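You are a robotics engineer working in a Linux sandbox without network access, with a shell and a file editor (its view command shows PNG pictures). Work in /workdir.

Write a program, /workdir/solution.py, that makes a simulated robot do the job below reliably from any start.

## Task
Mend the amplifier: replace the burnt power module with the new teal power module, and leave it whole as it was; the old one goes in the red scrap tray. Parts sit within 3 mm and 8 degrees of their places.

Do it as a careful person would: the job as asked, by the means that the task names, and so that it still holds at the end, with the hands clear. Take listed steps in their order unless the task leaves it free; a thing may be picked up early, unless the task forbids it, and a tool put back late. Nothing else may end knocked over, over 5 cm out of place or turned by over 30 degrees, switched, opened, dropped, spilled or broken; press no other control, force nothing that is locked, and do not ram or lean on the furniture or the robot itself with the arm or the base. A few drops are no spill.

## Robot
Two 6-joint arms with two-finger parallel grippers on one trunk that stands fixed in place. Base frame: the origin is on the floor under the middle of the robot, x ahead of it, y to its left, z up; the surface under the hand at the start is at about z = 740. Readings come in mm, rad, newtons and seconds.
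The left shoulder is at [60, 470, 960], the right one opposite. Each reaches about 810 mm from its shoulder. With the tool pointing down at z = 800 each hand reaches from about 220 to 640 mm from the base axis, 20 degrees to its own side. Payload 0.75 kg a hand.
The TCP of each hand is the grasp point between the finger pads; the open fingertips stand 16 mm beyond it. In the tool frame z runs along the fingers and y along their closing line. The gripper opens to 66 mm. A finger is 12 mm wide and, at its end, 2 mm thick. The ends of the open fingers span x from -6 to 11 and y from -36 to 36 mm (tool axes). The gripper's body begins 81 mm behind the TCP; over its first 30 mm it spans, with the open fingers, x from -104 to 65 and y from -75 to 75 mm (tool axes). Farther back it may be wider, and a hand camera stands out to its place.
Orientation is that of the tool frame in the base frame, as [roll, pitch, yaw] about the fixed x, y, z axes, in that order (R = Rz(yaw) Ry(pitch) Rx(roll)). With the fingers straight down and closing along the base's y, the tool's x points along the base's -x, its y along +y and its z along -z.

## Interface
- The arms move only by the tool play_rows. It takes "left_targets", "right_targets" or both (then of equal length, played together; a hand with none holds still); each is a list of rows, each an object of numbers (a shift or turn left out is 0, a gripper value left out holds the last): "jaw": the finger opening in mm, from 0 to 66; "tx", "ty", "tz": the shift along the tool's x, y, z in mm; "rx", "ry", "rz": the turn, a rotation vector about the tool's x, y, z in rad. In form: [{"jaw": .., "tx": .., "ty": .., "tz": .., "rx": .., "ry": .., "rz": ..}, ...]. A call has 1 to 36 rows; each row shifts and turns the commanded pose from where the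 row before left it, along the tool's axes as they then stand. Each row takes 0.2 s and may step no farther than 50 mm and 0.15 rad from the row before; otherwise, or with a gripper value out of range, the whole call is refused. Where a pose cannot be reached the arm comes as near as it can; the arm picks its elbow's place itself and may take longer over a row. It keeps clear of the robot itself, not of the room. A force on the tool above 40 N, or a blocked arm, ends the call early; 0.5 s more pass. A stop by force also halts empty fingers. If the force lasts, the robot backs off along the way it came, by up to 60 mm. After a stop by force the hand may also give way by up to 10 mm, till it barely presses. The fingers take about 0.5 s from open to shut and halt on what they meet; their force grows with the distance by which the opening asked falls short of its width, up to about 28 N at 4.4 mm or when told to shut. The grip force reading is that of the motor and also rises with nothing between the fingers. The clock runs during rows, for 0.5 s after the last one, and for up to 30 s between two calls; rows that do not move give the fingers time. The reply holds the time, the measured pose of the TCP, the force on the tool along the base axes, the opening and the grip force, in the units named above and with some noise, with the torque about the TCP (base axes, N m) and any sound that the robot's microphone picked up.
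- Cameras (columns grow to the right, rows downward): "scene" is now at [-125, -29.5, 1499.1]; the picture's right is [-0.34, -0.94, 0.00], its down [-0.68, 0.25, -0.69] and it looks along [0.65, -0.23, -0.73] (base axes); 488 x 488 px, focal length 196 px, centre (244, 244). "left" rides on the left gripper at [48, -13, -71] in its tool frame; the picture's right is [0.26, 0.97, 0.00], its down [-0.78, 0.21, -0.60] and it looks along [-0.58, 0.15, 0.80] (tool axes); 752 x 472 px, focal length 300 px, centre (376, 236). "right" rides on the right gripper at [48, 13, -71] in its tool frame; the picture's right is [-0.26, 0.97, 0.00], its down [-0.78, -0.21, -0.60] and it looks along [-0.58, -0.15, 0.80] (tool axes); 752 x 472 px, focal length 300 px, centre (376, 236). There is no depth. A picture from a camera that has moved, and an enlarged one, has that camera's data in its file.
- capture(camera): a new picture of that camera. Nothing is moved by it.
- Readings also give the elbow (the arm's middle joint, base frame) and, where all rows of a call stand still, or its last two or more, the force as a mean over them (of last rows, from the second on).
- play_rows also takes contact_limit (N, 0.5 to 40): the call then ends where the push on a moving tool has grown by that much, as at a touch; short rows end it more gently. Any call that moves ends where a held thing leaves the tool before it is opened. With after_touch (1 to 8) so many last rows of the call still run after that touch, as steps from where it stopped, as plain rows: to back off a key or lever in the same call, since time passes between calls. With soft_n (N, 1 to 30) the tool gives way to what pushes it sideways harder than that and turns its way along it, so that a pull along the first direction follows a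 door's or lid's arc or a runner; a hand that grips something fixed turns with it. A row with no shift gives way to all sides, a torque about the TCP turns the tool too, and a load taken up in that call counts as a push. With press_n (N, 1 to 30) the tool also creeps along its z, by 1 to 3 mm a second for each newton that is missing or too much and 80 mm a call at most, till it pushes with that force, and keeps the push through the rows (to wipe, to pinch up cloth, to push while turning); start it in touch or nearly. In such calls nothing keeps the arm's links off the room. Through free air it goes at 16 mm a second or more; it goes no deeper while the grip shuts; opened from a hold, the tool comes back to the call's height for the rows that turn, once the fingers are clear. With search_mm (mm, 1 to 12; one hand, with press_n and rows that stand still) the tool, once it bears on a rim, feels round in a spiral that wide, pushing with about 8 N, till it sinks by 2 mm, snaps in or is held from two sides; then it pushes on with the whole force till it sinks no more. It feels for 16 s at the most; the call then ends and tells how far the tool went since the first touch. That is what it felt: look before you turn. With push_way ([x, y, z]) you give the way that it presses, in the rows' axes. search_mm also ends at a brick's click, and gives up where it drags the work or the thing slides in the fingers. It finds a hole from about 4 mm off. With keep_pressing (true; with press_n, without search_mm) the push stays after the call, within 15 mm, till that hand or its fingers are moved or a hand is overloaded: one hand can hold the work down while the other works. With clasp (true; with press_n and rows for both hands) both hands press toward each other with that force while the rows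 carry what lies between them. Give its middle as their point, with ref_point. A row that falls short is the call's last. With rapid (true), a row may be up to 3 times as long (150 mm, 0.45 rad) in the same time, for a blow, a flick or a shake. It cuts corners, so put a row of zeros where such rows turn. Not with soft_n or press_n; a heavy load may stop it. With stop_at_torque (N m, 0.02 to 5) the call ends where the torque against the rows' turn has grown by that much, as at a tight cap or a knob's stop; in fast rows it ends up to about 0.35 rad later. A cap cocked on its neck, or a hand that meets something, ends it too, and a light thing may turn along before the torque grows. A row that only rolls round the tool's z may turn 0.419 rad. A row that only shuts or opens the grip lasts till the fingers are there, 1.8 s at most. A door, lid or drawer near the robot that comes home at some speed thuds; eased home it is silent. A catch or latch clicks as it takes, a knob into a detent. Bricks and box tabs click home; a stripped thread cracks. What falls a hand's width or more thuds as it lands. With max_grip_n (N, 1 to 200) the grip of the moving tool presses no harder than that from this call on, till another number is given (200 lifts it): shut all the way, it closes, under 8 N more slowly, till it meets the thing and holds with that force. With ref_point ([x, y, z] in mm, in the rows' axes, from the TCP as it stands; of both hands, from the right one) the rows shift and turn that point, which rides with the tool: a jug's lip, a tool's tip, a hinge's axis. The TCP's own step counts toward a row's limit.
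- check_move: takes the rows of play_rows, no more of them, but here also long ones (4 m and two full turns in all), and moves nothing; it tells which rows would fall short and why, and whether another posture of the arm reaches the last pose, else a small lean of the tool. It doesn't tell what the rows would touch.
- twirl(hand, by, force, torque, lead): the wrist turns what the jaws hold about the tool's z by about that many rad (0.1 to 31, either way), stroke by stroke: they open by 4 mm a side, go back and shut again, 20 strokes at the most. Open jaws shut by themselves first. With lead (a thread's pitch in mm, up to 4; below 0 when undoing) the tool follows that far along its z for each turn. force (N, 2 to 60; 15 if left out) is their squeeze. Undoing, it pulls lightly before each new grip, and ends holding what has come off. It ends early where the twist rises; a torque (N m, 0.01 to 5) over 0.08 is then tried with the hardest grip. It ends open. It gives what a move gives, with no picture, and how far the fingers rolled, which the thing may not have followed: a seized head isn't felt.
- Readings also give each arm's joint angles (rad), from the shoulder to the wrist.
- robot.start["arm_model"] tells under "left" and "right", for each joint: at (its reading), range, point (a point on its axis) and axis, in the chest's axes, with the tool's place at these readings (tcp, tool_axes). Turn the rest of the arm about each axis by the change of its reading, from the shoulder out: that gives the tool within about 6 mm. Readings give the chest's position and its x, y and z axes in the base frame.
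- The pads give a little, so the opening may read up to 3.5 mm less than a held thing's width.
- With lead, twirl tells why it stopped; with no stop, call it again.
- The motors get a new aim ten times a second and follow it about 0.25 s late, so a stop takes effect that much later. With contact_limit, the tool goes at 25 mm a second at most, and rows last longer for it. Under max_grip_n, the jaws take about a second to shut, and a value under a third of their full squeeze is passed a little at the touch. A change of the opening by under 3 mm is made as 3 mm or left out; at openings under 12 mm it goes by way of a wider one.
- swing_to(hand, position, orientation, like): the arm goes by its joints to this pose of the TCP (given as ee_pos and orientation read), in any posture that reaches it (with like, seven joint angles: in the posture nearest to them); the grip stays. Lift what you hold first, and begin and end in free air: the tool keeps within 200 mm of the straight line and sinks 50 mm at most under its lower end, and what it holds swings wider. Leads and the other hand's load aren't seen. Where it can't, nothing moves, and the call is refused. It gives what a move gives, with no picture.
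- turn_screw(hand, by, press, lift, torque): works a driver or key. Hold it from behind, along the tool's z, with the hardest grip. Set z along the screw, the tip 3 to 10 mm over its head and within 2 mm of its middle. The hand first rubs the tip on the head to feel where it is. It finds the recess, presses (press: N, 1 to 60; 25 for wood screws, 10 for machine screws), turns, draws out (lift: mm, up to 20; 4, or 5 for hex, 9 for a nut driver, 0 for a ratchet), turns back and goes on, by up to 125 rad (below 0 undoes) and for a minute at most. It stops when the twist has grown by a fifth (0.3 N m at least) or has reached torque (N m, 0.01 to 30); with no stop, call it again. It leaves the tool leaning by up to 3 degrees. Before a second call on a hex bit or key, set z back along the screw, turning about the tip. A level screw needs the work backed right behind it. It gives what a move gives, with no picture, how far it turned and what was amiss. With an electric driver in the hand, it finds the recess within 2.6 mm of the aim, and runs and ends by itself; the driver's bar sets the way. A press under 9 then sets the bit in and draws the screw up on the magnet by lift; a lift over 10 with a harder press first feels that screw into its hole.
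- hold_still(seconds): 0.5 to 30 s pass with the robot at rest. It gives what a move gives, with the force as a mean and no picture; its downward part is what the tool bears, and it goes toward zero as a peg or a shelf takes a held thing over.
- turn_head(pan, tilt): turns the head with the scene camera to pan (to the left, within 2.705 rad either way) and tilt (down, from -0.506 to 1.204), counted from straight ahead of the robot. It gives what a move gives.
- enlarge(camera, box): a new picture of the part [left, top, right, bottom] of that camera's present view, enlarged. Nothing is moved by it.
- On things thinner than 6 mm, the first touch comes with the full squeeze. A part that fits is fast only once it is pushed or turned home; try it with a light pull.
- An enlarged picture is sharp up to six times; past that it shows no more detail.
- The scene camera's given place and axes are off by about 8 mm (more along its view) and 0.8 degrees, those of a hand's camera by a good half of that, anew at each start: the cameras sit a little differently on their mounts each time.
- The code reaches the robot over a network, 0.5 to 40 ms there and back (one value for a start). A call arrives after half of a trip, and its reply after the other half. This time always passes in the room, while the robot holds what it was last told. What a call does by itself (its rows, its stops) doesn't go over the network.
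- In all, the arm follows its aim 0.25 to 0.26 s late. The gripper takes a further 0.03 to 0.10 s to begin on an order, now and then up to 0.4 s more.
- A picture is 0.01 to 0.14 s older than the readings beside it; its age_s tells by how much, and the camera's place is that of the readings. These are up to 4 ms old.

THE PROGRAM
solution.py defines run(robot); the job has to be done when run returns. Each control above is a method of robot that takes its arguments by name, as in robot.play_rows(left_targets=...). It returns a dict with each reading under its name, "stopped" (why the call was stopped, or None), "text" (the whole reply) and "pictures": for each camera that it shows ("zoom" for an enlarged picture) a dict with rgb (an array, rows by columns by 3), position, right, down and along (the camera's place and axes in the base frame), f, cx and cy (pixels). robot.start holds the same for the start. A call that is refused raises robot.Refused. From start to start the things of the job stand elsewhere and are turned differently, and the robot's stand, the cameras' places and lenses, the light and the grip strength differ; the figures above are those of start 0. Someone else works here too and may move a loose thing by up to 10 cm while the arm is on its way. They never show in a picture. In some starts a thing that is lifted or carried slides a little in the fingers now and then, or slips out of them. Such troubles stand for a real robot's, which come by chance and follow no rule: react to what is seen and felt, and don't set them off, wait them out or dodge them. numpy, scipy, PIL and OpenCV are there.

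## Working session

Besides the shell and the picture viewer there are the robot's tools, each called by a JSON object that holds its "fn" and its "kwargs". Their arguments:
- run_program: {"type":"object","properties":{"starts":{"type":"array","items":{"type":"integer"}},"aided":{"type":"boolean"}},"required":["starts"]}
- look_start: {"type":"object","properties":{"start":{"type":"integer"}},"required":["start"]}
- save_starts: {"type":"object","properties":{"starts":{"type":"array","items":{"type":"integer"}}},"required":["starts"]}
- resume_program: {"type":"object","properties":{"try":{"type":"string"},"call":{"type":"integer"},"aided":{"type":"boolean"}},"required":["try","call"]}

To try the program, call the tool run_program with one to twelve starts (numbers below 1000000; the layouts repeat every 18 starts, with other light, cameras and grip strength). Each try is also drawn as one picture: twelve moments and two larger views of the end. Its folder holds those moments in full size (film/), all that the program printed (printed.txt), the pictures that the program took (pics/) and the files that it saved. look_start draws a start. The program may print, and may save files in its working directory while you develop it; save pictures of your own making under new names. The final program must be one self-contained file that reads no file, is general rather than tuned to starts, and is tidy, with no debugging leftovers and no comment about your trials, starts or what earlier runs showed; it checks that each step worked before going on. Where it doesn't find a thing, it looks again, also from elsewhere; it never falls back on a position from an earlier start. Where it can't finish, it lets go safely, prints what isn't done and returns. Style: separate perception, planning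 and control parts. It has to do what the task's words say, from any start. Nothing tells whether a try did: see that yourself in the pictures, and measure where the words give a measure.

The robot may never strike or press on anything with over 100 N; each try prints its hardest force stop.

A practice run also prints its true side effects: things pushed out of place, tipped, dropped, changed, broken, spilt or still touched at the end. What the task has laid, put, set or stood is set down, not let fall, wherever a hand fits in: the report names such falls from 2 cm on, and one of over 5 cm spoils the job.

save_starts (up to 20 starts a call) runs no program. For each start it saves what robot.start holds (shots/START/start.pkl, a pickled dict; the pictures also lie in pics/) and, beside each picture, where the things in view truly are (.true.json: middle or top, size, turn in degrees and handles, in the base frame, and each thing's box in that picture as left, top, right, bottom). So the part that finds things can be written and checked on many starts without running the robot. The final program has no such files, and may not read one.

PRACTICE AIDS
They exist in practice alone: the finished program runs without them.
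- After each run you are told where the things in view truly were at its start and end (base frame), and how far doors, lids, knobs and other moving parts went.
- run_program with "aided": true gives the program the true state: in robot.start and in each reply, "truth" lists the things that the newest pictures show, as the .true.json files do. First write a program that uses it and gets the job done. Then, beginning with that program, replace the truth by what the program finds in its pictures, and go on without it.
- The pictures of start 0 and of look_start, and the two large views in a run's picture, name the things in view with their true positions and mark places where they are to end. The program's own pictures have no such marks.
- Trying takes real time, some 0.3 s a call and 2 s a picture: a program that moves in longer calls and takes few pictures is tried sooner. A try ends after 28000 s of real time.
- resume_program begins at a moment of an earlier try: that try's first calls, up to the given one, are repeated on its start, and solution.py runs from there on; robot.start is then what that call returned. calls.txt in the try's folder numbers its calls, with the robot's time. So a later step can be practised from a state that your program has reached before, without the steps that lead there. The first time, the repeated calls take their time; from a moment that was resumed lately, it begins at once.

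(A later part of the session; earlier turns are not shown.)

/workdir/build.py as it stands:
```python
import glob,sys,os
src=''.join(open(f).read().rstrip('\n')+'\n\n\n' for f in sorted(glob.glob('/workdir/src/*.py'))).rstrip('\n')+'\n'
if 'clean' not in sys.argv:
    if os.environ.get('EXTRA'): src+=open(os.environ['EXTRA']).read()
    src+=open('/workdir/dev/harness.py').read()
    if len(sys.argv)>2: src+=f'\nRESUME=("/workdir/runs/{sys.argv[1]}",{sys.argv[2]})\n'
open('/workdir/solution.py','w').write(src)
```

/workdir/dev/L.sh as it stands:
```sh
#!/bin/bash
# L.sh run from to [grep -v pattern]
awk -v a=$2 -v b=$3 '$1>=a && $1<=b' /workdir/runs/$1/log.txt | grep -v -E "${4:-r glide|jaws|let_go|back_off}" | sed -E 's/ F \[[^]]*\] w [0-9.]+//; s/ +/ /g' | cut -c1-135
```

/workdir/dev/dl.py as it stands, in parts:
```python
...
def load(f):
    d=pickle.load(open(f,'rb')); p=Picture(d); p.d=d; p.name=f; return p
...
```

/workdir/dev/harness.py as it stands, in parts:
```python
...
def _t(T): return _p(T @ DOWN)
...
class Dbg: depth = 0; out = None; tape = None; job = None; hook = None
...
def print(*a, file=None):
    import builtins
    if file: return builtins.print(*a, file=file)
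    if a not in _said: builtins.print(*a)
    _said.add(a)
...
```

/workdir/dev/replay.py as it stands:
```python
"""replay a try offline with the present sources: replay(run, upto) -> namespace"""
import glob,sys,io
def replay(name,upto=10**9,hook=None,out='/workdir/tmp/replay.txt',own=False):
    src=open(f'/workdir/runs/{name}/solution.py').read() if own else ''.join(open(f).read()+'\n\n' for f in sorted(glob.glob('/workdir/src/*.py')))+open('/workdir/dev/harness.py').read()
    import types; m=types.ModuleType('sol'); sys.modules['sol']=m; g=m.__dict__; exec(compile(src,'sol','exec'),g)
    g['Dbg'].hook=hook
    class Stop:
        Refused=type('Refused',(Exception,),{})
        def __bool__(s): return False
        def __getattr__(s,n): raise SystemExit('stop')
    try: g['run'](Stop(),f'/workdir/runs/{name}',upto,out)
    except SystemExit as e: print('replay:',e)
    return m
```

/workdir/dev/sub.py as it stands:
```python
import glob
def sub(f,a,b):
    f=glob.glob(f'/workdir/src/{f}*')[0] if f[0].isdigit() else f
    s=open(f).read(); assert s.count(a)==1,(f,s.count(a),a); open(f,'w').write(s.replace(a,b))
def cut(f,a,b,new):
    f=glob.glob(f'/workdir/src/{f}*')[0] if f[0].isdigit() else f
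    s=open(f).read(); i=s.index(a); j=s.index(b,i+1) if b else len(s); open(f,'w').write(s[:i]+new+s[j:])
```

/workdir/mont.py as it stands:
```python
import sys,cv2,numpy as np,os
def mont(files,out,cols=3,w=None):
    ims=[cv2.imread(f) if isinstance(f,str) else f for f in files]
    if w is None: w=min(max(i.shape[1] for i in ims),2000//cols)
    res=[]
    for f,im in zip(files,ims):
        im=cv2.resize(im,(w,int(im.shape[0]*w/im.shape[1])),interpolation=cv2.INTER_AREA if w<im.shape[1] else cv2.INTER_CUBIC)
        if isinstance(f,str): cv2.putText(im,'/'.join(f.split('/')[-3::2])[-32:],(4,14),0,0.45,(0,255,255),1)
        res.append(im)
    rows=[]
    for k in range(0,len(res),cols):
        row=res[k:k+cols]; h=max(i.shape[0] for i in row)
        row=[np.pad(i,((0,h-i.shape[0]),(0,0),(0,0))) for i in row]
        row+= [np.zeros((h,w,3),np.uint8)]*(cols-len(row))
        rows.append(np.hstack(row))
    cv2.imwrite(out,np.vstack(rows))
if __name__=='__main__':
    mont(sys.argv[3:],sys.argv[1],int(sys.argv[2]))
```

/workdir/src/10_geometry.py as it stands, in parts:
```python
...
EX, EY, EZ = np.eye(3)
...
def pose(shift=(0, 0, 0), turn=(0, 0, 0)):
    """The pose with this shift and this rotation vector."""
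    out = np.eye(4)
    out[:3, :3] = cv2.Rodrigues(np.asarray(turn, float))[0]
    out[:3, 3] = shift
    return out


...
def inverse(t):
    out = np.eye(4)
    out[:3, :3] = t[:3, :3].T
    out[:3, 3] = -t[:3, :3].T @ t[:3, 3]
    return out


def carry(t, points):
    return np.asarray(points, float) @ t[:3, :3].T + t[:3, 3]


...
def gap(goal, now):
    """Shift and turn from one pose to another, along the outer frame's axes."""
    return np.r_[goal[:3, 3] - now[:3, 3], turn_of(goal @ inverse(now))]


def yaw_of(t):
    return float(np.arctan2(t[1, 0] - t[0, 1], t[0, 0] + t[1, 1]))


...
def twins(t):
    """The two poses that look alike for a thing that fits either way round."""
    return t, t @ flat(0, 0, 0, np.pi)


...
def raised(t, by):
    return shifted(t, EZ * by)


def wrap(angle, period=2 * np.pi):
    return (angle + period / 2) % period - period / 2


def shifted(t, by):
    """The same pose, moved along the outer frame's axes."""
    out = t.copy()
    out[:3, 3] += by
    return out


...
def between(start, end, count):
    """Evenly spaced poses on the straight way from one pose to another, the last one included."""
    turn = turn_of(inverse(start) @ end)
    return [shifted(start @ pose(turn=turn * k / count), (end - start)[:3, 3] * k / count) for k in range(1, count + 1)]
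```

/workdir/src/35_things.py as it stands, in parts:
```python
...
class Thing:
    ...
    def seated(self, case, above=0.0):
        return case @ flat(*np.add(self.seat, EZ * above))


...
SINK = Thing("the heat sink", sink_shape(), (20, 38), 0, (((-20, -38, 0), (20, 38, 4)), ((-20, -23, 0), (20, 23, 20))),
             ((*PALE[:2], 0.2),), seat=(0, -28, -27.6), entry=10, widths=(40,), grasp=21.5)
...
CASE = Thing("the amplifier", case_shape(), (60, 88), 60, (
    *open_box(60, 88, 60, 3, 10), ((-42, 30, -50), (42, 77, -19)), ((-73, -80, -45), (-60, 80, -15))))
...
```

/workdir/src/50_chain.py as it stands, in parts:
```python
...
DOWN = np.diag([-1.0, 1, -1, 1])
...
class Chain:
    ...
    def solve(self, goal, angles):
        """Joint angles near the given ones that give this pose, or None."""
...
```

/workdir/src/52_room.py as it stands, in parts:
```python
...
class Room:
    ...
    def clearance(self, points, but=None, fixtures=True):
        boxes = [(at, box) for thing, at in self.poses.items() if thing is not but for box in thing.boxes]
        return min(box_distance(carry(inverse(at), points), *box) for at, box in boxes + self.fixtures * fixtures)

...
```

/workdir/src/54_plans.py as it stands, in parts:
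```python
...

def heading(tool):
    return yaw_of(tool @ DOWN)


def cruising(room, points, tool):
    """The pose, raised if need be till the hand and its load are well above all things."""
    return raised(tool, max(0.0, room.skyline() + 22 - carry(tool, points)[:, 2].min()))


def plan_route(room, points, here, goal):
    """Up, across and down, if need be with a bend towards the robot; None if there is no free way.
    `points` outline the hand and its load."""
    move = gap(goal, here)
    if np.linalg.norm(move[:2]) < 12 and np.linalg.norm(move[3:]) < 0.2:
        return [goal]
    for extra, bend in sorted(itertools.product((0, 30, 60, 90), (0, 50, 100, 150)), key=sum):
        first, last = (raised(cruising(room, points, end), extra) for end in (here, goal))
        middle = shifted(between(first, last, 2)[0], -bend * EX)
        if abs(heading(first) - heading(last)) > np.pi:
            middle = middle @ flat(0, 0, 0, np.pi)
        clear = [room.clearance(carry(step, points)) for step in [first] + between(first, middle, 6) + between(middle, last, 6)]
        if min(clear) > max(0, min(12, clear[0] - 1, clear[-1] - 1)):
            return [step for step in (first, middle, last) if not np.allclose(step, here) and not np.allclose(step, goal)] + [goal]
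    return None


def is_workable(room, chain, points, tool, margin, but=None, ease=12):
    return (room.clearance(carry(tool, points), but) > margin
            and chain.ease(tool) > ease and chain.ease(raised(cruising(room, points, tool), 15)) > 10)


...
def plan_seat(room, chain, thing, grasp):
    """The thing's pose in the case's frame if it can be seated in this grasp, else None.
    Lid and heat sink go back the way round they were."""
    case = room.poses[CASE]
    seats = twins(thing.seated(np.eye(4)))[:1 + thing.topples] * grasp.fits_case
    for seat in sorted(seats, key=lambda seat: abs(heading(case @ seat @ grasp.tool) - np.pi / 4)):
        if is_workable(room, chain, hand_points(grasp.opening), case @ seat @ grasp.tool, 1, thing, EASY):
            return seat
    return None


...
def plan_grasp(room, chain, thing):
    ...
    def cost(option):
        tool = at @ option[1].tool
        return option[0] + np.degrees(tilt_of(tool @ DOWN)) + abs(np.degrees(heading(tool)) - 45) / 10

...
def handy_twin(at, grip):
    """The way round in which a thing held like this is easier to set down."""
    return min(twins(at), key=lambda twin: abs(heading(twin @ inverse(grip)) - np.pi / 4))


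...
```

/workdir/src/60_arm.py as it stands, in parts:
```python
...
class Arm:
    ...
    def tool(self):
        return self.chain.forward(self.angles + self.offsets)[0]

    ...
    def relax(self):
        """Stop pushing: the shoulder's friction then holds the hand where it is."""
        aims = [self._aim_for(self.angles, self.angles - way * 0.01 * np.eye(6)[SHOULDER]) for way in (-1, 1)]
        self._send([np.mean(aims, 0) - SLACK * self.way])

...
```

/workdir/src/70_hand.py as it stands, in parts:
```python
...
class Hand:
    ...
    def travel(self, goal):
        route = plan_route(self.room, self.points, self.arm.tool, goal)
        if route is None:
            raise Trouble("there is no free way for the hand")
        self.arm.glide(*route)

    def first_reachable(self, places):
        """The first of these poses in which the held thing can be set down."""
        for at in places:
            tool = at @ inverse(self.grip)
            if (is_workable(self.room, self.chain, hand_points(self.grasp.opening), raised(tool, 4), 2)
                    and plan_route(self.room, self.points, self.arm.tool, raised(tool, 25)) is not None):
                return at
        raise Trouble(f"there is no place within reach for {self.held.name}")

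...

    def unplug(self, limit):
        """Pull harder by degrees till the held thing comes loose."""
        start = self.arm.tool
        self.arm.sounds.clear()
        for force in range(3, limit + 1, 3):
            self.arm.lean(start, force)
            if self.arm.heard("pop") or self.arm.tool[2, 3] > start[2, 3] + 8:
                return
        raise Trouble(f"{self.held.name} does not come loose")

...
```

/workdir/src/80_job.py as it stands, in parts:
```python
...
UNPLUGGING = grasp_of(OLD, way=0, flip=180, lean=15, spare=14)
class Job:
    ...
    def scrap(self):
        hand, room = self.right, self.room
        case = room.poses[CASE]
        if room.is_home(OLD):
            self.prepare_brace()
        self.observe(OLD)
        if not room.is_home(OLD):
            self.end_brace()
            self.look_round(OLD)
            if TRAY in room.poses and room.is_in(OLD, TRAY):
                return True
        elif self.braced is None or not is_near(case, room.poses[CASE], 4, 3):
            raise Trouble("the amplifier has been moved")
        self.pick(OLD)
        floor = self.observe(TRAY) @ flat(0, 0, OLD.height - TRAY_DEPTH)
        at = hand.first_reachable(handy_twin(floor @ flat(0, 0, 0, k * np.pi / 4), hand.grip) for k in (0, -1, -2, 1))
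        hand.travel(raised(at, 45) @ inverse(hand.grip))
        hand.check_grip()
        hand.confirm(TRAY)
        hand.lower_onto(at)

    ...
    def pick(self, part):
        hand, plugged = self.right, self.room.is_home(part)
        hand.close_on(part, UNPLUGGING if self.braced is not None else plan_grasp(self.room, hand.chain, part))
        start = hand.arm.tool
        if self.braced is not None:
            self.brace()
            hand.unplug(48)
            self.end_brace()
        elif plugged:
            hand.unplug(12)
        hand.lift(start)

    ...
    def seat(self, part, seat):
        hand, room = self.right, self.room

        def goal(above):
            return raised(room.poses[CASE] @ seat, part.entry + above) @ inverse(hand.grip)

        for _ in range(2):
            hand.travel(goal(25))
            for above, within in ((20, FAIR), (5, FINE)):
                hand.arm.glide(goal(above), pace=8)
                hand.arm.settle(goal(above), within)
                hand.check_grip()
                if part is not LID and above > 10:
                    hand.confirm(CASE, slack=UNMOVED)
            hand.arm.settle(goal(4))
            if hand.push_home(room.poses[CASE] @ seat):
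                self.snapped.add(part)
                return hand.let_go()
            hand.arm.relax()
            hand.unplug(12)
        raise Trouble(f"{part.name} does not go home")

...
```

```bash
cd /workdir; cat > tmp/p.py <<'E'
from sub import *
sub('54','''def heading(tool):
    return yaw_of(tool @ DOWN)
''','''def heading(tool):
    """The tool's turn about the vertical, counted from the middle of the right wrist's range."""
    return wrap(yaw_of(tool @ DOWN) - np.pi / 4)
''')
cut('54','def plan_route','def is_workable','''def plan_route(room, chain, points, here, goal):
    """Up, across and down; across in a lane nearer to the robot if need be. None if there is no free way.
    `points` outline the hand and its load."""
    move = gap(goal, here)
    if np.linalg.norm(move[:2]) < 12 and np.linalg.norm(move[3:]) < 0.2:
        return [goal]
    for extra, inward in sorted(itertools.product((0, 30, 60, 90), (0, 50, 100, 150, 200, 250)), key=sum):
        first, last = (raised(cruising(room, points, end), extra) for end in (here, goal))
        lane = max(first[0, 3], last[0, 3]) - inward
        enter, leave = (shifted(end, EX * min(0, lane - end[0, 3])) for end in (first, last))
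        middle = min(twins(between(enter, leave, 2)[0]), key=lambda twin: abs(2 * heading(twin) - heading(first) - heading(last)))
        stops = [here, first, enter, middle, leave, last, goal]
        steps = [first] + [step for start, end in zip(stops[1:5], stops[2:6]) for step in between(start, end, 5)]
        clear = [room.clearance(carry(step, points)) for step in steps]
        if (min(clear) > max(0, min(12, clear[0] - 1, clear[-1] - 1))
                and all(chain.solve(step, chain.at) is not None for step in steps)):
            return [end for start, end in zip(stops, stops[1:]) if not np.allclose(start, end)]
    return None


''')
sub('54','abs(heading(case @ seat @ grasp.tool) - np.pi / 4)','abs(heading(case @ seat @ grasp.tool))')
sub('54','abs(np.degrees(heading(tool)) - 45) / 10','abs(np.degrees(heading(tool))) / 10')
sub('54','abs(heading(twin @ inverse(grip)) - np.pi / 4)','abs(heading(twin @ inverse(grip)))')
sub('70','route = plan_route(self.room, self.points','route = plan_route(self.room, self.chain, self.points')
sub('70','and plan_route(self.room, self.points','and plan_route(self.room, self.chain, self.points')
sub('70','def unplug(self, limit):','def unplug(self, limit=24):')
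sub('80','''        elif plugged:
            hand.unplug(12)''','''        elif plugged:
            hand.unplug()''')
sub('80','''            hand.arm.relax()
            hand.unplug(12)''','''            hand.arm.relax()
            hand.unplug()''')
sub('80','room.poses[CASE], 4, 3)','room.poses[CASE], 6, 4)')
E
PYTHONPATH=$PYTHONPATH:dev:. python3 tmp/p.py; grep -n heading src/*; cat > dev/t44.py <<'E'
import sys,time,numpy as np
from replay import replay
import dl
for run,n in (('028_start63',215),('028_start63',243),('028_start66',101)):
    m=replay(run,n,own=True); job=m.Dbg.job; room=job.room; h=job.right; chain=h.chain
    goal=m.raised(m.SINK.seated(room.poses[m.CASE]),35)@m.inverse(h.grip) if '63' in run else room.poses[m.OLD]@m.UNPLUGGING.tool@m.pose((0,0,-35))
    t=time.time(); r=dl.plan_route(room,chain,h.points,h.arm.tool,goal); print(time.time()-t,m._t(h.arm.tool),[m._t(x) for x in r])
E
PYTHONPATH=$PYTHONPATH:dev:. python3 dev/t44.py
```

```text
src/54_plans.py:22:def heading(tool):
src/54_plans.py:42:        middle = min(twins(between(enter, leave, 2)[0]), key=lambda twin: abs(2 * heading(twin) - heading(first) - heading(last)))
src/54_plans.py:83:    for seat in sorted(seats, key=lambda seat: abs(heading(case @ seat @ grasp.tool))):
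src/54_plans.py:100:        return option[0] + np.degrees(tilt_of(tool @ DOWN)) + abs(np.degrees(heading(tool))) / 10
src/54_plans.py:113:    return min(twins(at), key=lambda twin: abs(heading(twin @ inverse(grip))))
src/60_arm.py:136:        heading = np.linalg.solve(jacobian, np.r_[EZ * 10 * np.sign(force), 0, 0, 0])
src/60_arm.py:137:        self._send([self._aim_for(angles, angles - heading) + jacobian[2] * force / STIFFNESS], rest=1)
refit the heat sink: the heat sink is no longer seen where it was
refit the heat sink: a pose is out of the arm's reach
replay: stop
0.7204945087432861 [627.3 -294.4 839.0 y99.3 t14.9] ['[627.3 -294.4 873.0 y99.3 t14.9]', '[477.3 -294.4 873.0 y99.3 t14.9]', '[411.7 -174.6 872.9 y95.2 t15.0]', '[346.0 -54.8 872.8 y91.0 t15.1]', '[346.0 -54.8 828.2 y91.0 t15.1]']
refit the heat sink: the heat sink is no longer seen where it was
refit the heat sink: a pose is out of the arm's reach
refit the heat sink: there is no free way for the hand
replay: stop
0.3887636661529541 [567.9 -318.5 837.3 y89.3 t0.7] ['[567.9 -318.5 843.7 y89.3 t0.7]', '[467.9 -318.5 843.7 y89.3 t0.7]', '[406.7 -185.6 843.6 y90.3 t0.5]', '[345.5 -52.6 843.5 y91.3 t0.3]', '[345.5 -52.6 828.8 y91.3 t0.3]']
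replay: stop
0.08444929122924805 [404.4 -87.4 873.8 y89.9 t0.7] ['[404.7 -80.3 856.3 y0.4 t10.9]', '[404.9 -73.2 838.7 y-90.0 t15.0]', '[404.9 -73.2 809.2 y-90.0 t15.0]']
```

```bash
cd /workdir; python3 build.py
```

```text
(no output)
```

{"fn": "run_program", "kwargs": {"starts": [68,69,70,71,72,73,74,75,76,77,78,79], "aided": true}}

```text
start 68: the program ran to its end; ended at 370 s after 326 calls; force stops 0; side effects: none; picture: runs/029_start68/film.png
truly, at the start (base frame, mm): teal power module middle [296.0, -160.0, 750.0], turned -111.0 degrees; amplifier lid middle [405.0, -30.0, 810.0], turned -90.0 degrees; red scrap tray top [475.0, -300.0, 744.0], turned -90.0 degrees; amplifier middle [399.0, -30.0, 770.0], turned -90.0 degrees; red scrap tray middle [475.0, -300.0, 753.0], turned -90.0 degrees; module carrier middle [335.0, -245.0, 746.0], turned -90.0 degrees; leaflet middle [647.0, 88.0, 873.0], turned -77.0 degrees
truly, at the end (base frame, mm): teal power module middle [407.0, -58.0, 762.0], turned -88.0 degrees; heat sink middle [407.0, -58.0, 782.0], turned -88.0 degrees; amplifier lid middle [406.0, -30.0, 810.0], turned -89.0 degrees; burnt power module middle [478.0, -296.0, 754.0], turned 90.0 degrees; red scrap tray top [475.0, -300.0, 744.0], turned -90.0 degrees; module carrier middle [335.0, -245.0, 746.0], turned -90.0 degrees; red scrap tray middle [475.0, -300.0, 753.0], turned -90.0 degrees; amplifier middle [400.0, -30.0, 770.0], turned -89.0 degrees
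fit the new module: the amplifier is no longer seen where it was
The amplifier is mended.

start 69: the program ran to its end; ended at 329 s after 290 calls; force stops 0; side effects: none; picture: runs/029_start69/film.png
truly, at the start (base frame, mm): teal power module middle [414.0, -169.0, 750.0], turned 97.0 degrees; amplifier lid middle [455.0, -30.0, 810.0], turned -90.0 degrees; red scrap tray top [525.0, -300.0, 744.0], turned -90.0 degrees; module carrier middle [385.0, -245.0, 746.0], turned -90.0 degrees; amplifier middle [449.0, -30.0, 770.0], turned -90.0 degrees; red scrap tray middle [525.0, -300.0, 753.0], turned -90.0 degrees; leaflet middle [664.0, 15.0, 873.0], turned -82.0 degrees
truly, at the end (base frame, mm): heat sink middle [458.0, -58.0, 782.0], turned -89.0 degrees; amplifier lid middle [457.0, -30.0, 810.0], turned -89.0 degrees; burnt power module middle [531.0, -296.0, 754.0], turned 90.0 degrees; red scrap tray top [526.0, -299.0, 744.0], turned -90.0 degrees; module carrier middle [385.0, -245.0, 746.0], turned -90.0 degrees; red scrap tray middle [526.0, -299.0, 753.0], turned -90.0 degrees; amplifier middle [451.0, -30.0, 770.0], turned -89.0 degrees
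The amplifier is mended.

start 70: the program ran to its end; ended at 342 s after 282 calls; force stops 0; side effects: none; picture: runs/029_start70/film.png
truly, at the start (base frame, mm): teal power module middle [456.0, -140.0, 750.0], turned -131.0 degrees; amplifier lid middle [355.0, -30.0, 810.0], turned -90.0 degrees; red scrap tray top [425.0, -300.0, 744.0], turned -90.0 degrees; red scrap tray middle [425.0, -300.0, 753.0], turned -90.0 degrees; amplifier middle [349.0, -30.0, 770.0], turned -90.0 degrees; module carrier middle [285.0, -245.0, 746.0], turned -90.0 degrees; leaflet middle [665.0, -119.0, 873.0], turned -102.0 degrees
truly, at the end (base frame, mm): teal power module middle [356.0, -58.0, 762.0], turned 90.0 degrees; heat sink middle [356.0, -58.0, 782.0], turned -90.0 degrees; amplifier lid middle [356.0, -30.0, 810.0], turned -90.0 degrees; burnt power module middle [430.0, -296.0, 754.0], turned 90.0 degrees; red scrap tray top [425.0, -300.0, 744.0], turned -90.0 degrees; red scrap tray middle [425.0, -300.0, 753.0], turned -90.0 degrees; module carrier middle [285.0, -245.0, 746.0], turned -90.0 degrees; amplifier middle [350.0, -30.0, 770.0], turned -90.0 degrees
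The amplifier is mended.

start 71: the program ran to its end; ended at 359 s after 293 calls; force stops 0; side effects: none; picture: runs/029_start71/film.png
truly, at the start (base frame, mm): teal power module middle [328.0, -133.0, 750.0], turned 131.0 degrees; amplifier lid middle [455.0, -30.0, 810.0], turned -90.0 degrees; red scrap tray top [494.0, -211.0, 744.0], turned 170.0 degrees; module carrier middle [385.0, -245.0, 746.0], turned -90.0 degrees; red scrap tray middle [494.0, -211.0, 753.0], turned 170.0 degrees; amplifier middle [449.0, -30.0, 770.0], turned -90.0 degrees
truly, at the end (base frame, mm): teal power module middle [458.0, -57.0, 762.0], turned -89.0 degrees; heat sink middle [458.0, -57.0, 782.0], turned -89.0 degrees; amplifier lid middle [458.0, -29.0, 810.0], turned -89.0 degrees; burnt power module middle [495.0, -206.0, 754.0], turned -10.0 degrees; red scrap tray top [494.0, -211.0, 744.0], turned 170.0 degrees; module carrier middle [385.0, -245.0, 746.0], turned -90.0 degrees; red scrap tray middle [494.0, -211.0, 753.0], turned 170.0 degrees; amplifier middle [452.0, -29.0, 770.0], turned -89.0 degrees
fit the new module: the new module is no longer seen where it was
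The amplifier is mended.

start 72: the program ran to its end; ended at 399 s after 333 calls; force stops 0; side effects: none; picture: runs/029_start72/film.png
truly, at the start (base frame, mm): teal power module middle [320.0, -119.0, 750.0], turned 3.0 degrees; amplifier lid middle [455.0, -30.0, 810.0], turned -90.0 degrees; red scrap tray top [525.0, -300.0, 744.0], turned -90.0 degrees; amplifier middle [449.0, -30.0, 770.0], turned -90.0 degrees; module carrier middle [385.0, -245.0, 746.0], turned -90.0 degrees; red scrap tray middle [525.0, -300.0, 753.0], turned -90.0 degrees
truly, at the end (base frame, mm): teal power module middle [457.0, -57.0, 762.0], turned 91.0 degrees; heat sink middle [457.0, -57.0, 782.0], turned -89.0 degrees; amplifier lid middle [457.0, -29.0, 810.0], turned -89.0 degrees; burnt power module middle [526.0, -296.0, 754.0], turned 90.0 degrees; red scrap tray top [525.0, -300.0, 744.0], turned -90.0 degrees; module carrier middle [385.0, -245.0, 746.0], turned -90.0 degrees; red scrap tray middle [525.0, -300.0, 753.0], turned -90.0 degrees; amplifier middle [451.0, -29.0, 770.0], turned -89.0 degrees
refit the lid: stopped in row 6 (right hand): the held thing left the tool; the commanded pose is now the measured one
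The amplifier is mended.

start 73: the program ran to its end; ended at 355 s after 306 calls; force stops 0; side effects: none; picture: runs/029_start73/film.png
truly, at the start (base frame, mm): teal power module middle [530.0, -176.0, 750.0], turned 20.0 degrees; amplifier lid middle [455.0, -30.0, 810.0], turned -90.0 degrees; red scrap tray top [525.0, -300.0, 744.0], turned -90.0 degrees; module carrier middle [385.0, -245.0, 746.0], turned -90.0 degrees; amplifier middle [449.0, -30.0, 770.0], turned -90.0 degrees; red scrap tray middle [525.0, -300.0, 753.0], turned -90.0 degrees
truly, at the end (base frame, mm): heat sink middle [456.0, -58.0, 782.0], turned -90.0 degrees; amplifier lid middle [456.0, -30.0, 810.0], turned -90.0 degrees; burnt power module middle [530.0, -294.0, 754.0], turned 90.0 degrees; red scrap tray top [525.0, -300.0, 744.0], turned -90.0 degrees; module carrier middle [385.0, -245.0, 746.0], turned -90.0 degrees; red scrap tray middle [525.0, -300.0, 753.0], turned -90.0 degrees; amplifier middle [450.0, -30.0, 770.0], turned -90.0 degrees
The amplifier is mended.

start 74: the program ran to its end; ended at 403 s after 332 calls; force stops 1, the hardest at 40 N; side effects: none; picture: runs/029_start74/film.png
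truly, at the start (base frame, mm): teal power module middle [420.0, -188.0, 750.0], turned -107.0 degrees; amplifier lid middle [405.0, -30.0, 810.0], turned -90.0 degrees; red scrap tray top [475.0, -300.0, 744.0], turned -90.0 degrees; amplifier middle [399.0, -30.0, 770.0], turned -90.0 degrees; module carrier middle [335.0, -245.0, 746.0], turned -90.0 degrees; red scrap tray middle [475.0, -300.0, 753.0], turned -90.0 degrees; leaflet middle [655.0, -100.0, 873.0], turned -91.0 degrees
truly, at the end (base frame, mm): teal power module middle [407.0, -57.0, 762.0], turned -89.0 degrees; heat sink middle [407.0, -57.0, 782.0], turned -89.0 degrees; amplifier lid middle [406.0, -29.0, 810.0], turned -89.0 degrees; burnt power module middle [479.0, -298.0, 754.0], turned 90.0 degrees; red scrap tray top [475.0, -300.0, 744.0], turned -90.0 degrees; module carrier middle [335.0, -245.0, 746.0], turned -90.0 degrees; red scrap tray middle [475.0, -300.0, 753.0], turned -90.0 degrees; amplifier middle [400.0, -29.0, 770.0], turned -89.0 degrees
refit the lid: the lid is not seen in the fingers
refit the lid: stopped in row 2 (right hand): the force on the tool passed its limit at 40 N (the readings are from after the stop); the commanded pose is now the measured one
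The amplifier is mended.

start 75: the program ran to its end; ended at 336 s after 289 calls; force stops 0; side effects: none; picture: runs/029_start75/film.png
truly, at the start (base frame, mm): teal power module middle [419.0, -162.0, 750.0], turned -146.0 degrees; amplifier lid middle [455.0, -30.0, 810.0], turned -90.0 degrees; red scrap tray top [525.0, -300.0, 744.0], turned -90.0 degrees; module carrier middle [385.0, -245.0, 746.0], turned -90.0 degrees; red scrap tray middle [525.0, -300.0, 753.0], turned -90.0 degrees; amplifier middle [449.0, -30.0, 770.0], turned -90.0 degrees; leaflet middle [750.0, -113.0, 873.0], turned -75.0 degrees
truly, at the end (base frame, mm): heat sink middle [453.0, -59.0, 782.0], turned -91.0 degrees; amplifier lid middle [454.0, -31.0, 810.0], turned -91.0 degrees; burnt power module middle [526.0, -297.0, 754.0], turned 90.0 degrees; red scrap tray top [525.0, -300.0, 744.0], turned -90.0 degrees; module carrier middle [385.0, -245.0, 746.0], turned -90.0 degrees; red scrap tray middle [525.0, -300.0, 753.0], turned -90.0 degrees; amplifier middle [448.0, -31.0, 770.0], turned -91.0 degrees
The amplifier is mended.

start 76: the program ran to its end; ended at 381 s after 309 calls; force stops 0; side effects: none; picture: runs/029_start76/film.png
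truly, at the start (base frame, mm): teal power module middle [288.0, -157.0, 750.0], turned 135.0 degrees; amplifier lid middle [405.0, -30.0, 810.0], turned -90.0 degrees; red scrap tray top [475.0, -300.0, 744.0], turned -90.0 degrees; module carrier middle [335.0, -245.0, 746.0], turned -90.0 degrees; red scrap tray middle [475.0, -300.0, 753.0], turned -90.0 degrees; amplifier middle [399.0, -30.0, 770.0], turned -90.0 degrees; leaflet middle [685.0, -87.0, 873.0], turned -94.0 degrees
truly, at the end (base frame, mm): teal power module middle [404.0, -59.0, 762.0], turned -91.0 degrees; heat sink middle [404.0, -59.0, 782.0], turned -90.0 degrees; amplifier lid middle [404.0, -31.0, 810.0], turned -90.0 degrees; burnt power module middle [479.0, -294.0, 754.0], turned 90.0 degrees; red scrap tray top [476.0, -300.0, 744.0], turned -90.0 degrees; module carrier middle [335.0, -245.0, 746.0], turned -90.0 degrees; red scrap tray middle [476.0, -300.0, 753.0], turned -90.0 degrees; amplifier middle [398.0, -31.0, 770.0], turned -90.0 degrees
The amplifier is mended.

start 77: the program ran to its end; ended at 340 s after 288 calls; force stops 0; side effects: none; picture: runs/029_start77/film.png
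truly, at the start (base frame, mm): teal power module middle [283.0, -154.0, 750.0], turned 26.0 degrees; amplifier lid middle [405.0, -30.0, 810.0], turned -90.0 degrees; red scrap tray top [475.0, -300.0, 744.0], turned -90.0 degrees; amplifier middle [399.0, -30.0, 770.0], turned -90.0 degrees; red scrap tray middle [475.0, -300.0, 753.0], turned -90.0 degrees; module carrier middle [335.0, -245.0, 746.0], turned -90.0 degrees; leaflet middle [703.0, -77.0, 873.0], turned -79.0 degrees
truly, at the end (base frame, mm): heat sink middle [407.0, -56.0, 782.0], turned -89.0 degrees; amplifier lid middle [407.0, -28.0, 810.0], turned -90.0 degrees; burnt power module middle [476.0, -296.0, 754.0], turned 89.0 degrees; red scrap tray top [476.0, -300.0, 744.0], turned -90.0 degrees; module carrier middle [335.0, -245.0, 746.0], turned -90.0 degrees; red scrap tray middle [476.0, -300.0, 753.0], turned -90.0 degrees; amplifier middle [401.0, -28.0, 770.0], turned -89.0 degrees
The amplifier is mended.

start 78: the program ran to its end; ended at 329 s after 279 calls; force stops 0; side effects: none; picture: runs/029_start78/film.png
truly, at the start (base frame, mm): teal power module middle [428.0, -198.0, 750.0], turned -10.0 degrees; amplifier lid middle [405.0, -30.0, 810.0], turned -90.0 degrees; red scrap tray top [475.0, -300.0, 744.0], turned -90.0 degrees; amplifier middle [399.0, -30.0, 770.0], turned -90.0 degrees; module carrier middle [335.0, -245.0, 746.0], turned -90.0 degrees; red scrap tray middle [475.0, -300.0, 753.0], turned -90.0 degrees
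truly, at the end (base frame, mm): heat sink middle [407.0, -58.0, 782.0], turned -89.0 degrees; amplifier lid middle [406.0, -30.0, 810.0], turned -89.0 degrees; burnt power module middle [477.0, -297.0, 754.0], turned 90.0 degrees; red scrap tray top [475.0, -300.0, 744.0], turned -90.0 degrees; module carrier middle [335.0, -245.0, 746.0], turned -90.0 degrees; red scrap tray middle [475.0, -300.0, 753.0], turned -90.0 degrees; amplifier middle [400.0, -30.0, 770.0], turned -89.0 degrees
The amplifier is mended.

start 79: the program ran to its end; ended at 421 s after 364 calls; force stops 0; side effects: none; picture: runs/029_start79/film.png
truly, at the start (base frame, mm): teal power module middle [340.0, -178.0, 750.0], turned 98.0 degrees; amplifier lid middle [405.0, -30.0, 810.0], turned -90.0 degrees; red scrap tray top [475.0, -300.0, 744.0], turned -90.0 degrees; amplifier middle [399.0, -30.0, 770.0], turned -90.0 degrees; red scrap tray middle [475.0, -300.0, 753.0], turned -90.0 degrees; module carrier middle [290.0, -208.0, 746.0], turned -101.0 degrees; leaflet middle [646.0, -5.0, 873.0], turned -87.0 degrees
truly, at the end (base frame, mm): teal power module middle [409.0, -57.0, 762.0], turned -88.0 degrees; heat sink middle [409.0, -57.0, 782.0], turned -88.0 degrees; amplifier lid middle [408.0, -29.0, 810.0], turned -88.0 degrees; burnt power module middle [475.0, -297.0, 754.0], turned 90.0 degrees; red scrap tray top [475.0, -300.0, 744.0], turned -90.0 degrees; red scrap tray middle [475.0, -300.0, 753.0], turned -90.0 degrees; module carrier middle [290.0, -208.0, 746.0], turned -101.0 degrees; amplifier middle [402.0, -29.0, 770.0], turned -88.0 degrees
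The amplifier is mended.
```

```bash
cd /workdir; grep '!!' runs/029_*/log.txt | cut -c1-130; n=$(grep -m1 '!!' runs/029_start74/log.txt | awk '{print $1}'); dev/L.sh 029_start74 $((n-16)) $((n+26)) 'jaws|let_go|back_off|end_brace' | head -70
```

```text
runs/029_start68/log.txt: 173    !! confirm Trouble('the amplifier is no longer seen where it was')
runs/029_start71/log.txt: 155     !! confirm Trouble('the new module is no longer seen where it was')
runs/029_start72/log.txt: 279     !! glide Trouble('stopped in row 6 (right hand): the held thing left the tool; the commanded pos
runs/029_start74/log.txt: 250    !! check_grip Trouble('the lid is not seen in the fingers')
runs/029_start74/log.txt: 255    !! check_grip Trouble('the lid is not seen in the fingers')
runs/029_start74/log.txt: 265    !! lean Trouble('stopped in row 2 (right hand): the force on the tool passed its limit at 40 N (t
runs/029_start74/log.txt: 270    !! check_grip Trouble('the lid is not seen in the fingers')
runs/029_start79/log.txt: 230    !! confirm Trouble('the new module is no longer seen where it was')
 234 r glide [439.5 -481.3 801.7 y-0.2 t0.1] miss 0.9 0.2 1.0 -0.1 -0.0 -0.1
 235 spot lid [438.2 -481.1 746.0 y-90.3 t0.3] (0.9, 206) 1 true(432 -469 756 y-89 t0)
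 237 r settle [439.9 -480.4 801.2 y-0.2 t0.3] miss 1.1 -0.7 1.3 -0.1 -0.3 -0.1 True
 238 r glide [442.2 -481.1 769.5 y-0.4 t0.1] miss -1.2 0.0 -2.0 -0.1 0.0 0.1
 243 r settle [441.3 -480.7 766.7 y-0.3 t0.0] miss -0.3 -0.4 0.8 0.0 0.0 0.0 True
 244 spot lid [438.4 -480.8 746.1 y-90.2 t0.2] (0.86, 165) 1 true(432 -469 756 y-89 t0)
 244 r settle [441.3 -480.7 766.7 y-0.3 t0.0] miss -0.2 -0.2 0.9 0.0 0.0 0.1 True
 245 lift T[441.2 -481.2 766.2 y-0.3 t0.1]
 246 r glide [437.0 -483.4 846.1 y-0.3 t1.0] miss 4.2 2.3 5.0 0.3 -0.9 0.0
 247 grip -0.1 -0.3 1.4 -0.2 0.4 0.0 load [433.6 -483.5 826.1 y-90.3 t1.1] true(428 -471 836 y-89 t1)
 247 seat lid [0.0 0.0 2.0 y0.0 t0.0]
 248 r glide [420.5 -36.6 851.9 y89.3 t0.2] miss 1.4 -0.1 0.9 0.0 -0.3 -0.1
 249 r glide [420.6 -36.7 848.6 y89.3 t0.1] miss 1.3 0.0 -0.8 0.2 -0.3 -0.1
 249 r settle [420.6 -36.7 848.6 y89.3 t0.1] miss 1.3 0.0 -0.8 0.2 -0.3 -0.1 True
 250 !! check_grip Trouble('the lid is not seen in the fingers')
 250 recover
 251 r glide [423.5 -34.9 854.2 y89.3 t0.7] miss -2.9 -1.8 -3.2 -0.4 0.4 -0.0
 252 park
 254 r glide [359.9 -487.3 794.0 y90.0 t0.8] miss 0.1 0.3 -0.5 0.0 0.3 -0.1
 255 !! check_grip Trouble('the lid is not seen in the fingers')
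 255 set_down
 256 r lean -2 [358.6 -487.5 789.2 y90.1 t0.4] miss 1.3 0.2 0.8 -0.0 -0.4 -0.0 snap
 257 r lean -2 [357.9 -487.9 786.0 y90.2 t0.5] miss 1.9 0.6 0.0 -0.0 -0.3 -0.2 snap
 258 r lean -2 [357.7 -487.5 782.0 y90.1 t0.4] miss 2.1 0.2 0.1 -0.1 -0.4 -0.1 snap
 259 r lean -2 [357.9 -487.7 778.6 y90.2 t0.5] miss 1.9 0.4 -0.6 -0.1 -0.4 -0.1 snap
 260 r lean -2 [357.6 -487.2 774.0 y90.1 t0.6] miss 2.2 -0.1 0.0 -0.2 -0.3 -0.1 snap
 261 r lean -2 [357.8 -487.0 769.1 y90.1 t0.7] miss 2.0 -0.3 0.9 -0.2 -0.1 -0.1 snap
 262 r lean -2 [357.6 -486.9 766.5 y90.0 t0.7] miss 2.2 -0.4 -0.5 -0.2 -0.1 -0.0 snap
 263 r lean -2 [358.1 -487.1 766.1 y90.0 t0.9] miss 1.8 -0.2 -4.1 0.2 0.1 -0.0 snap
 264 r lean -2 [358.3 -487.5 765.9 y90.0 t0.9] miss 1.6 0.2 -7.9 0.2 0.1 -0.0 snap
 265 !! lean Trouble('stopped in row 2 (right hand): the force on the tool passed its limit at 40 N (the readings are from after the st
 265 recover
 266 r glide [357.2 -487.5 856.3 y89.8 t1.5] miss 0.3 0.2 -5.3 0.5 0.7 0.6
 267 park
 269 r glide [441.0 -480.1 791.4 y0.5 t0.4] miss 0.4 -0.6 -0.2 -0.3 0.2 -0.7
 270 !! check_grip Trouble('the lid is not seen in the fingers')
 270 set_down
 271 r lean -2 [439.4 -480.1 784.2 y0.5 t0.1] miss 1.6 -0.0 3.2 -0.1 -0.4 0.0 snap
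 272 r lean -2 [439.0 -480.2 781.6 y0.4 t0.2] miss 2.0 0.1 1.8 0.0 -0.6 0.1 snap
 273 r lean -2 [439.4 -480.0 777.9 y0.5 t0.1] miss 1.6 -0.1 1.5 -0.0 -0.5 0.0 snap
 274 r lean -2 [438.6 -480.0 773.4 y0.6 t0.3] miss 2.4 -0.1 2.0 -0.0 -0.7 -0.1 snap
 275 r lean -2 [438.9 -479.9 769.3 y0.6 t0.2] miss 2.2 -0.2 2.1 -0.1 -0.6 -0.2 snap
 276 r lean -2 [439.0 -480.0 765.3 y0.7 t0.3] miss 2.1 -0.2 2.0 -0.1 -0.7 -0.2 snap
```

```bash
cd /workdir; n=$(grep -m1 '!!' runs/029_start68/log.txt | awk '{print $1}'); dev/L.sh 029_start68 $((n-12)) $((n+3)) 'jaws|let_go|back_off|end_brace' | head -40; echo;  dev/L.sh 029_start79 130 260 'jaws|let_go|back_off|end_brace|lean|settle|glide|observe' | head -70
```

```text
 161 spot new module [290.5 -150.9 760.7 y-20.1 t0.8] (1.0, 131) 1 true(296 -160 750 y-21 t0)
 161 r settle [292.1 -149.3 801.4 y70.4 t0.5] miss -0.6 1.1 -2.7 -0.1 0.4 -0.5 True
 162 r glide [290.0 -147.7 762.3 y70.0 t0.3] miss 1.5 -0.6 1.4 0.1 -0.3 -0.1
 165 r settle [291.1 -148.5 762.3 y70.2 t0.4] miss 0.4 0.2 1.4 0.2 -0.3 -0.2 True
 166 spot new module [290.3 -150.8 760.7 y-20.0 t0.4] (0.99, 131) 1 true(296 -160 750 y-21 t0)
 166 r settle [291.1 -148.5 762.3 y70.2 t0.4] miss 0.2 0.3 1.4 0.2 -0.3 -0.2 True
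 167 lift T[291.4 -148.4 762.3 y69.9 t0.4]
 168 r glide [291.7 -149.2 849.6 y69.8 t0.7] miss -0.4 0.9 1.2 0.2 -0.2 0.1
 169 grip -0.1 0.3 1.4 0.5 -0.5 -0.2 load [290.8 -151.5 848.0 y-20.4 t0.3] true(297 -161 837 y-22 t0)
 169 seat new module [0.0 -28.0 -27.4 y0.0 t0.0]
 170 r glide [387.3 -48.5 814.0 y90.8 t0.9] miss 1.0 0.3 0.1 0.3 0.0 0.0
 171 r glide [388.4 -47.5 809.7 y90.9 t0.6] miss -0.0 -0.7 -0.6 0.0 0.1 -0.0
 171 r settle [388.4 -47.5 809.7 y90.9 t0.6] miss -0.0 -0.7 -0.6 0.0 0.1 -0.0 True
 172 grip -0.1 0.3 1.5 0.2 -0.5 -0.2 load [388.3 -50.0 808.2 y0.6 t0.3] true(397 -61 797 y-1 t0)
 173 spot amplifier None (0.42, 122) 1 true(401 -29 770 y1 t0)
 173 !! confirm Trouble('the amplifier is no longer seen where it was')
 173 recover
 174 r glide [388.2 -49.2 849.9 y90.9 t0.5] miss 0.2 1.7 0.8 -0.2 -0.1 -0.0
 175 park

 131 grip 0.1 0.1 0.6 -1.0 1.5 0.2 load [402.9 -51.1 840.0 y1.6 t1.8] true(405 -57 830 y0 t1)
 133 spot scrap tray [475.6 -290.1 766.0 y1.0 t0.2] (0.95, 44) 1 true(475 -300 753 y0 t0)
 135 grip 0.2 0.0 0.5 -1.5 1.7 0.3 load [474.9 -289.5 809.5 y-179.2 t0.6] true(474 -296 799 y0 t1)
 136 spot scrap tray [475.5 -293.8 765.5 y0.9 t0.2] (1.0, 73) 1 true(475 -300 753 y0 t0)
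 136 lower_onto [475.6 -290.1 764.3 y-179.0 t0.0]
 144 scrap
 146 spot burnt module [475.3 -291.1 765.1 y-179.3 t1.1] (1.0, 108) 1 true(475 -297 754 y0 t0)
 146 look_round burnt module
 147 spot scrap tray [476.2 -293.9 765.6 y1.0 t0.3] (1.0, 75) 1 true(475 -300 753 y0 t0)
 147 persist fit the new module
 147 fit new module
 147 gauge_case new module
 149 spot amplifier [404.6 -22.3 800.0 y2.7 t0.1] (0.92, 252) 1 true(402 -29 770 y2 t0)
 151 spot new module [344.3 -171.4 759.2 y8.4 t27.5] (0.77, 164) 11 true(340 -178 750 y8 t29)
 151 look_round new module
 152 spot amplifier [405.0 -21.8 799.8 y2.4 t0.4] (0.93, 287) 1 true(402 -29 770 y2 t0)
 153 spot scrap tray None (0, 0) 1 true(475 -300 753 y0 t0)
 154 spot carrier [290.1 -202.0 752.7 y-10.1 t0.1] (1.0, 51) 1 true(290 -208 746 y-11 t0)
 154 pick new module
 154 grasp[-2.1 0.0 3.2 y0.0 t30.0] w44 o58 False
 154 close_on new module grasp[-2.1 0.0 3.2 y0.0 t30.0] w44 o58 False
 157 spot new module [344.8 -171.5 759.1 y8.5 t28.9] (0.84, 141) 1 true(340 -178 750 y8 t29)
 162 spot new module [345.2 -171.4 759.2 y8.5 t29.0] (0.75, 141) 1 true(340 -178 750 y8 t29)
 165 lift T[345.4 -171.4 762.3 y8.7 t0.9]
 167 grip 0.2 0.0 0.4 0.0 -0.1 -0.0 load [346.4 -171.2 840.3 y9.0 t29.3] true(341 -178 832 y8 t29)
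 167 park
 170 grip 0.2 0.0 0.4 0.2 -0.3 0.0 load [549.4 -441.7 787.1 y90.0 t0.4] true(547 -448 777 y89 t0)
 170 lower_onto [550.0 -440.0 760.3 y90.0 t0.0]
 179 fit new module
 179 gauge_case new module
 181 spot amplifier [405.2 -22.5 800.0 y2.7 t0.2] (0.92, 265) 1 true(402 -29 770 y2 t0)
 183 spot new module [552.5 -441.2 761.2 y90.1 t0.8] (0.88, 141) 1 true(550 -446 750 y89 t0)
 183 look_round new module
 184 spot scrap tray None (0, 0) 1 true(475 -300 753 y0 t0)
 184 pick new module
 184 grasp[-0.0 -2.8 3.0 y-90.0 t0.0] w32 o46 True
 184 close_on new module grasp[-0.0 -2.8 3.0 y-90.0 t0.0] w32 o46 True
 187 spot new module [552.5 -441.3 759.7 y90.0 t1.1] (1.0, 131) 1 true(550 -446 750 y89 t0)
 190 spot new module [552.8 -440.9 759.8 y90.1 t0.7] (0.89, 131) 1 true(550 -446 750 y89 t0)
 195 lift T[555.5 -441.5 761.9 y0.3 t0.3]
 197 grip 0.2 -0.4 1.5 -0.7 0.4 -0.1 load [552.1 -442.4 843.1 y90.5 t0.8] true(550 -448 832 y89 t1)
 197 seat new module [0.0 -28.0 -27.4 y180.0 t0.0]
 201 grip 0.2 -0.5 1.3 -0.4 1.4 -0.3 load [405.3 -50.9 798.7 y-177.5 t0.8] true(408 -57 788 y2 t1)
 202 spot amplifier [404.9 -22.4 799.9 y2.6 t0.0] (0.97, 126) 1 true(402 -29 770 y2 t0)
 208 grip 0.2 -0.4 1.3 -0.3 1.6 -0.3 load [406.2 -50.5 785.0 y-177.5 t0.4] true(409 -57 775 y2 t1)
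 208 push_home [406.1 -50.3 772.5 y-177.4 t0.0]
 227 fit new module
 229 spot amplifier [405.1 -22.7 799.9 y2.7 t0.1] (0.95, 226) 1 true(402 -29 770 y2 t0)
 230 spot new module [405.5 -53.9 777.2 y1.8 t12.9] (1.0, 108) 1 true(409 -57 766 y1 t14)
 230 !! confirm Trouble('the new module is no longer seen where it was')
 232 spot new module [406.0 -54.6 779.6 y1.7 t13.1] (1.0, 108) 1 true(409 -57 766 y1 t14)
 232 gauge_case new module
 234 spot amplifier [404.9 -22.4 800.8 y2.7 t0.1] (0.93, 246) 1 true(402 -29 770 y2 t0)
 236 spot new module [405.7 -54.8 779.4 y1.7 t13.3] (1.0, 108) 1 true(409 -57 766 y1 t14)
 236 look_round new module
 237 spot amplifier [404.5 -22.5 799.9 y2.7 t0.3] (0.93, 238) 1 true(402 -29 770 y2 t0)
 237 pick new module
 237 grasp[0.0 5.0 2.0 y90.0 t15.0] w32 o46 True
 237 close_on new module grasp[0.0 5.0 2.0 y90.0 t15.0] w32 o46 True
 240 spot new module [406.1 -53.5 776.4 y1.7 t13.6] (1.0, 108) 1 true(409 -57 766 y1 t14)
 248 spot new module [405.9 -53.3 776.4 y1.7 t14.0] (1.0, 108) 1 true(409 -57 766 y1 t14)
 250 lift T[406.2 -48.7 780.0 y91.8 t1.4]
 252 grip -0.0 -0.3 -0.9 0.5 -1.0 0.1 load [406.1 -54.5 844.2 y1.9 t13.9] true(409 -58 834 y1 t14)
 252 seat new module [0.0 -28.0 -27.4 y0.0 t0.0]
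 256 grip -0.1 -0.4 -0.4 0.7 -0.2 0.1 load [406.0 -50.9 800.4 y2.9 t0.8] true(409 -56 790 y2 t1)
 257 spot amplifier [404.2 -23.2 799.8 y2.5 t0.1] (0.94, 83) 1 true(402 -29 770 y2 t0)
```

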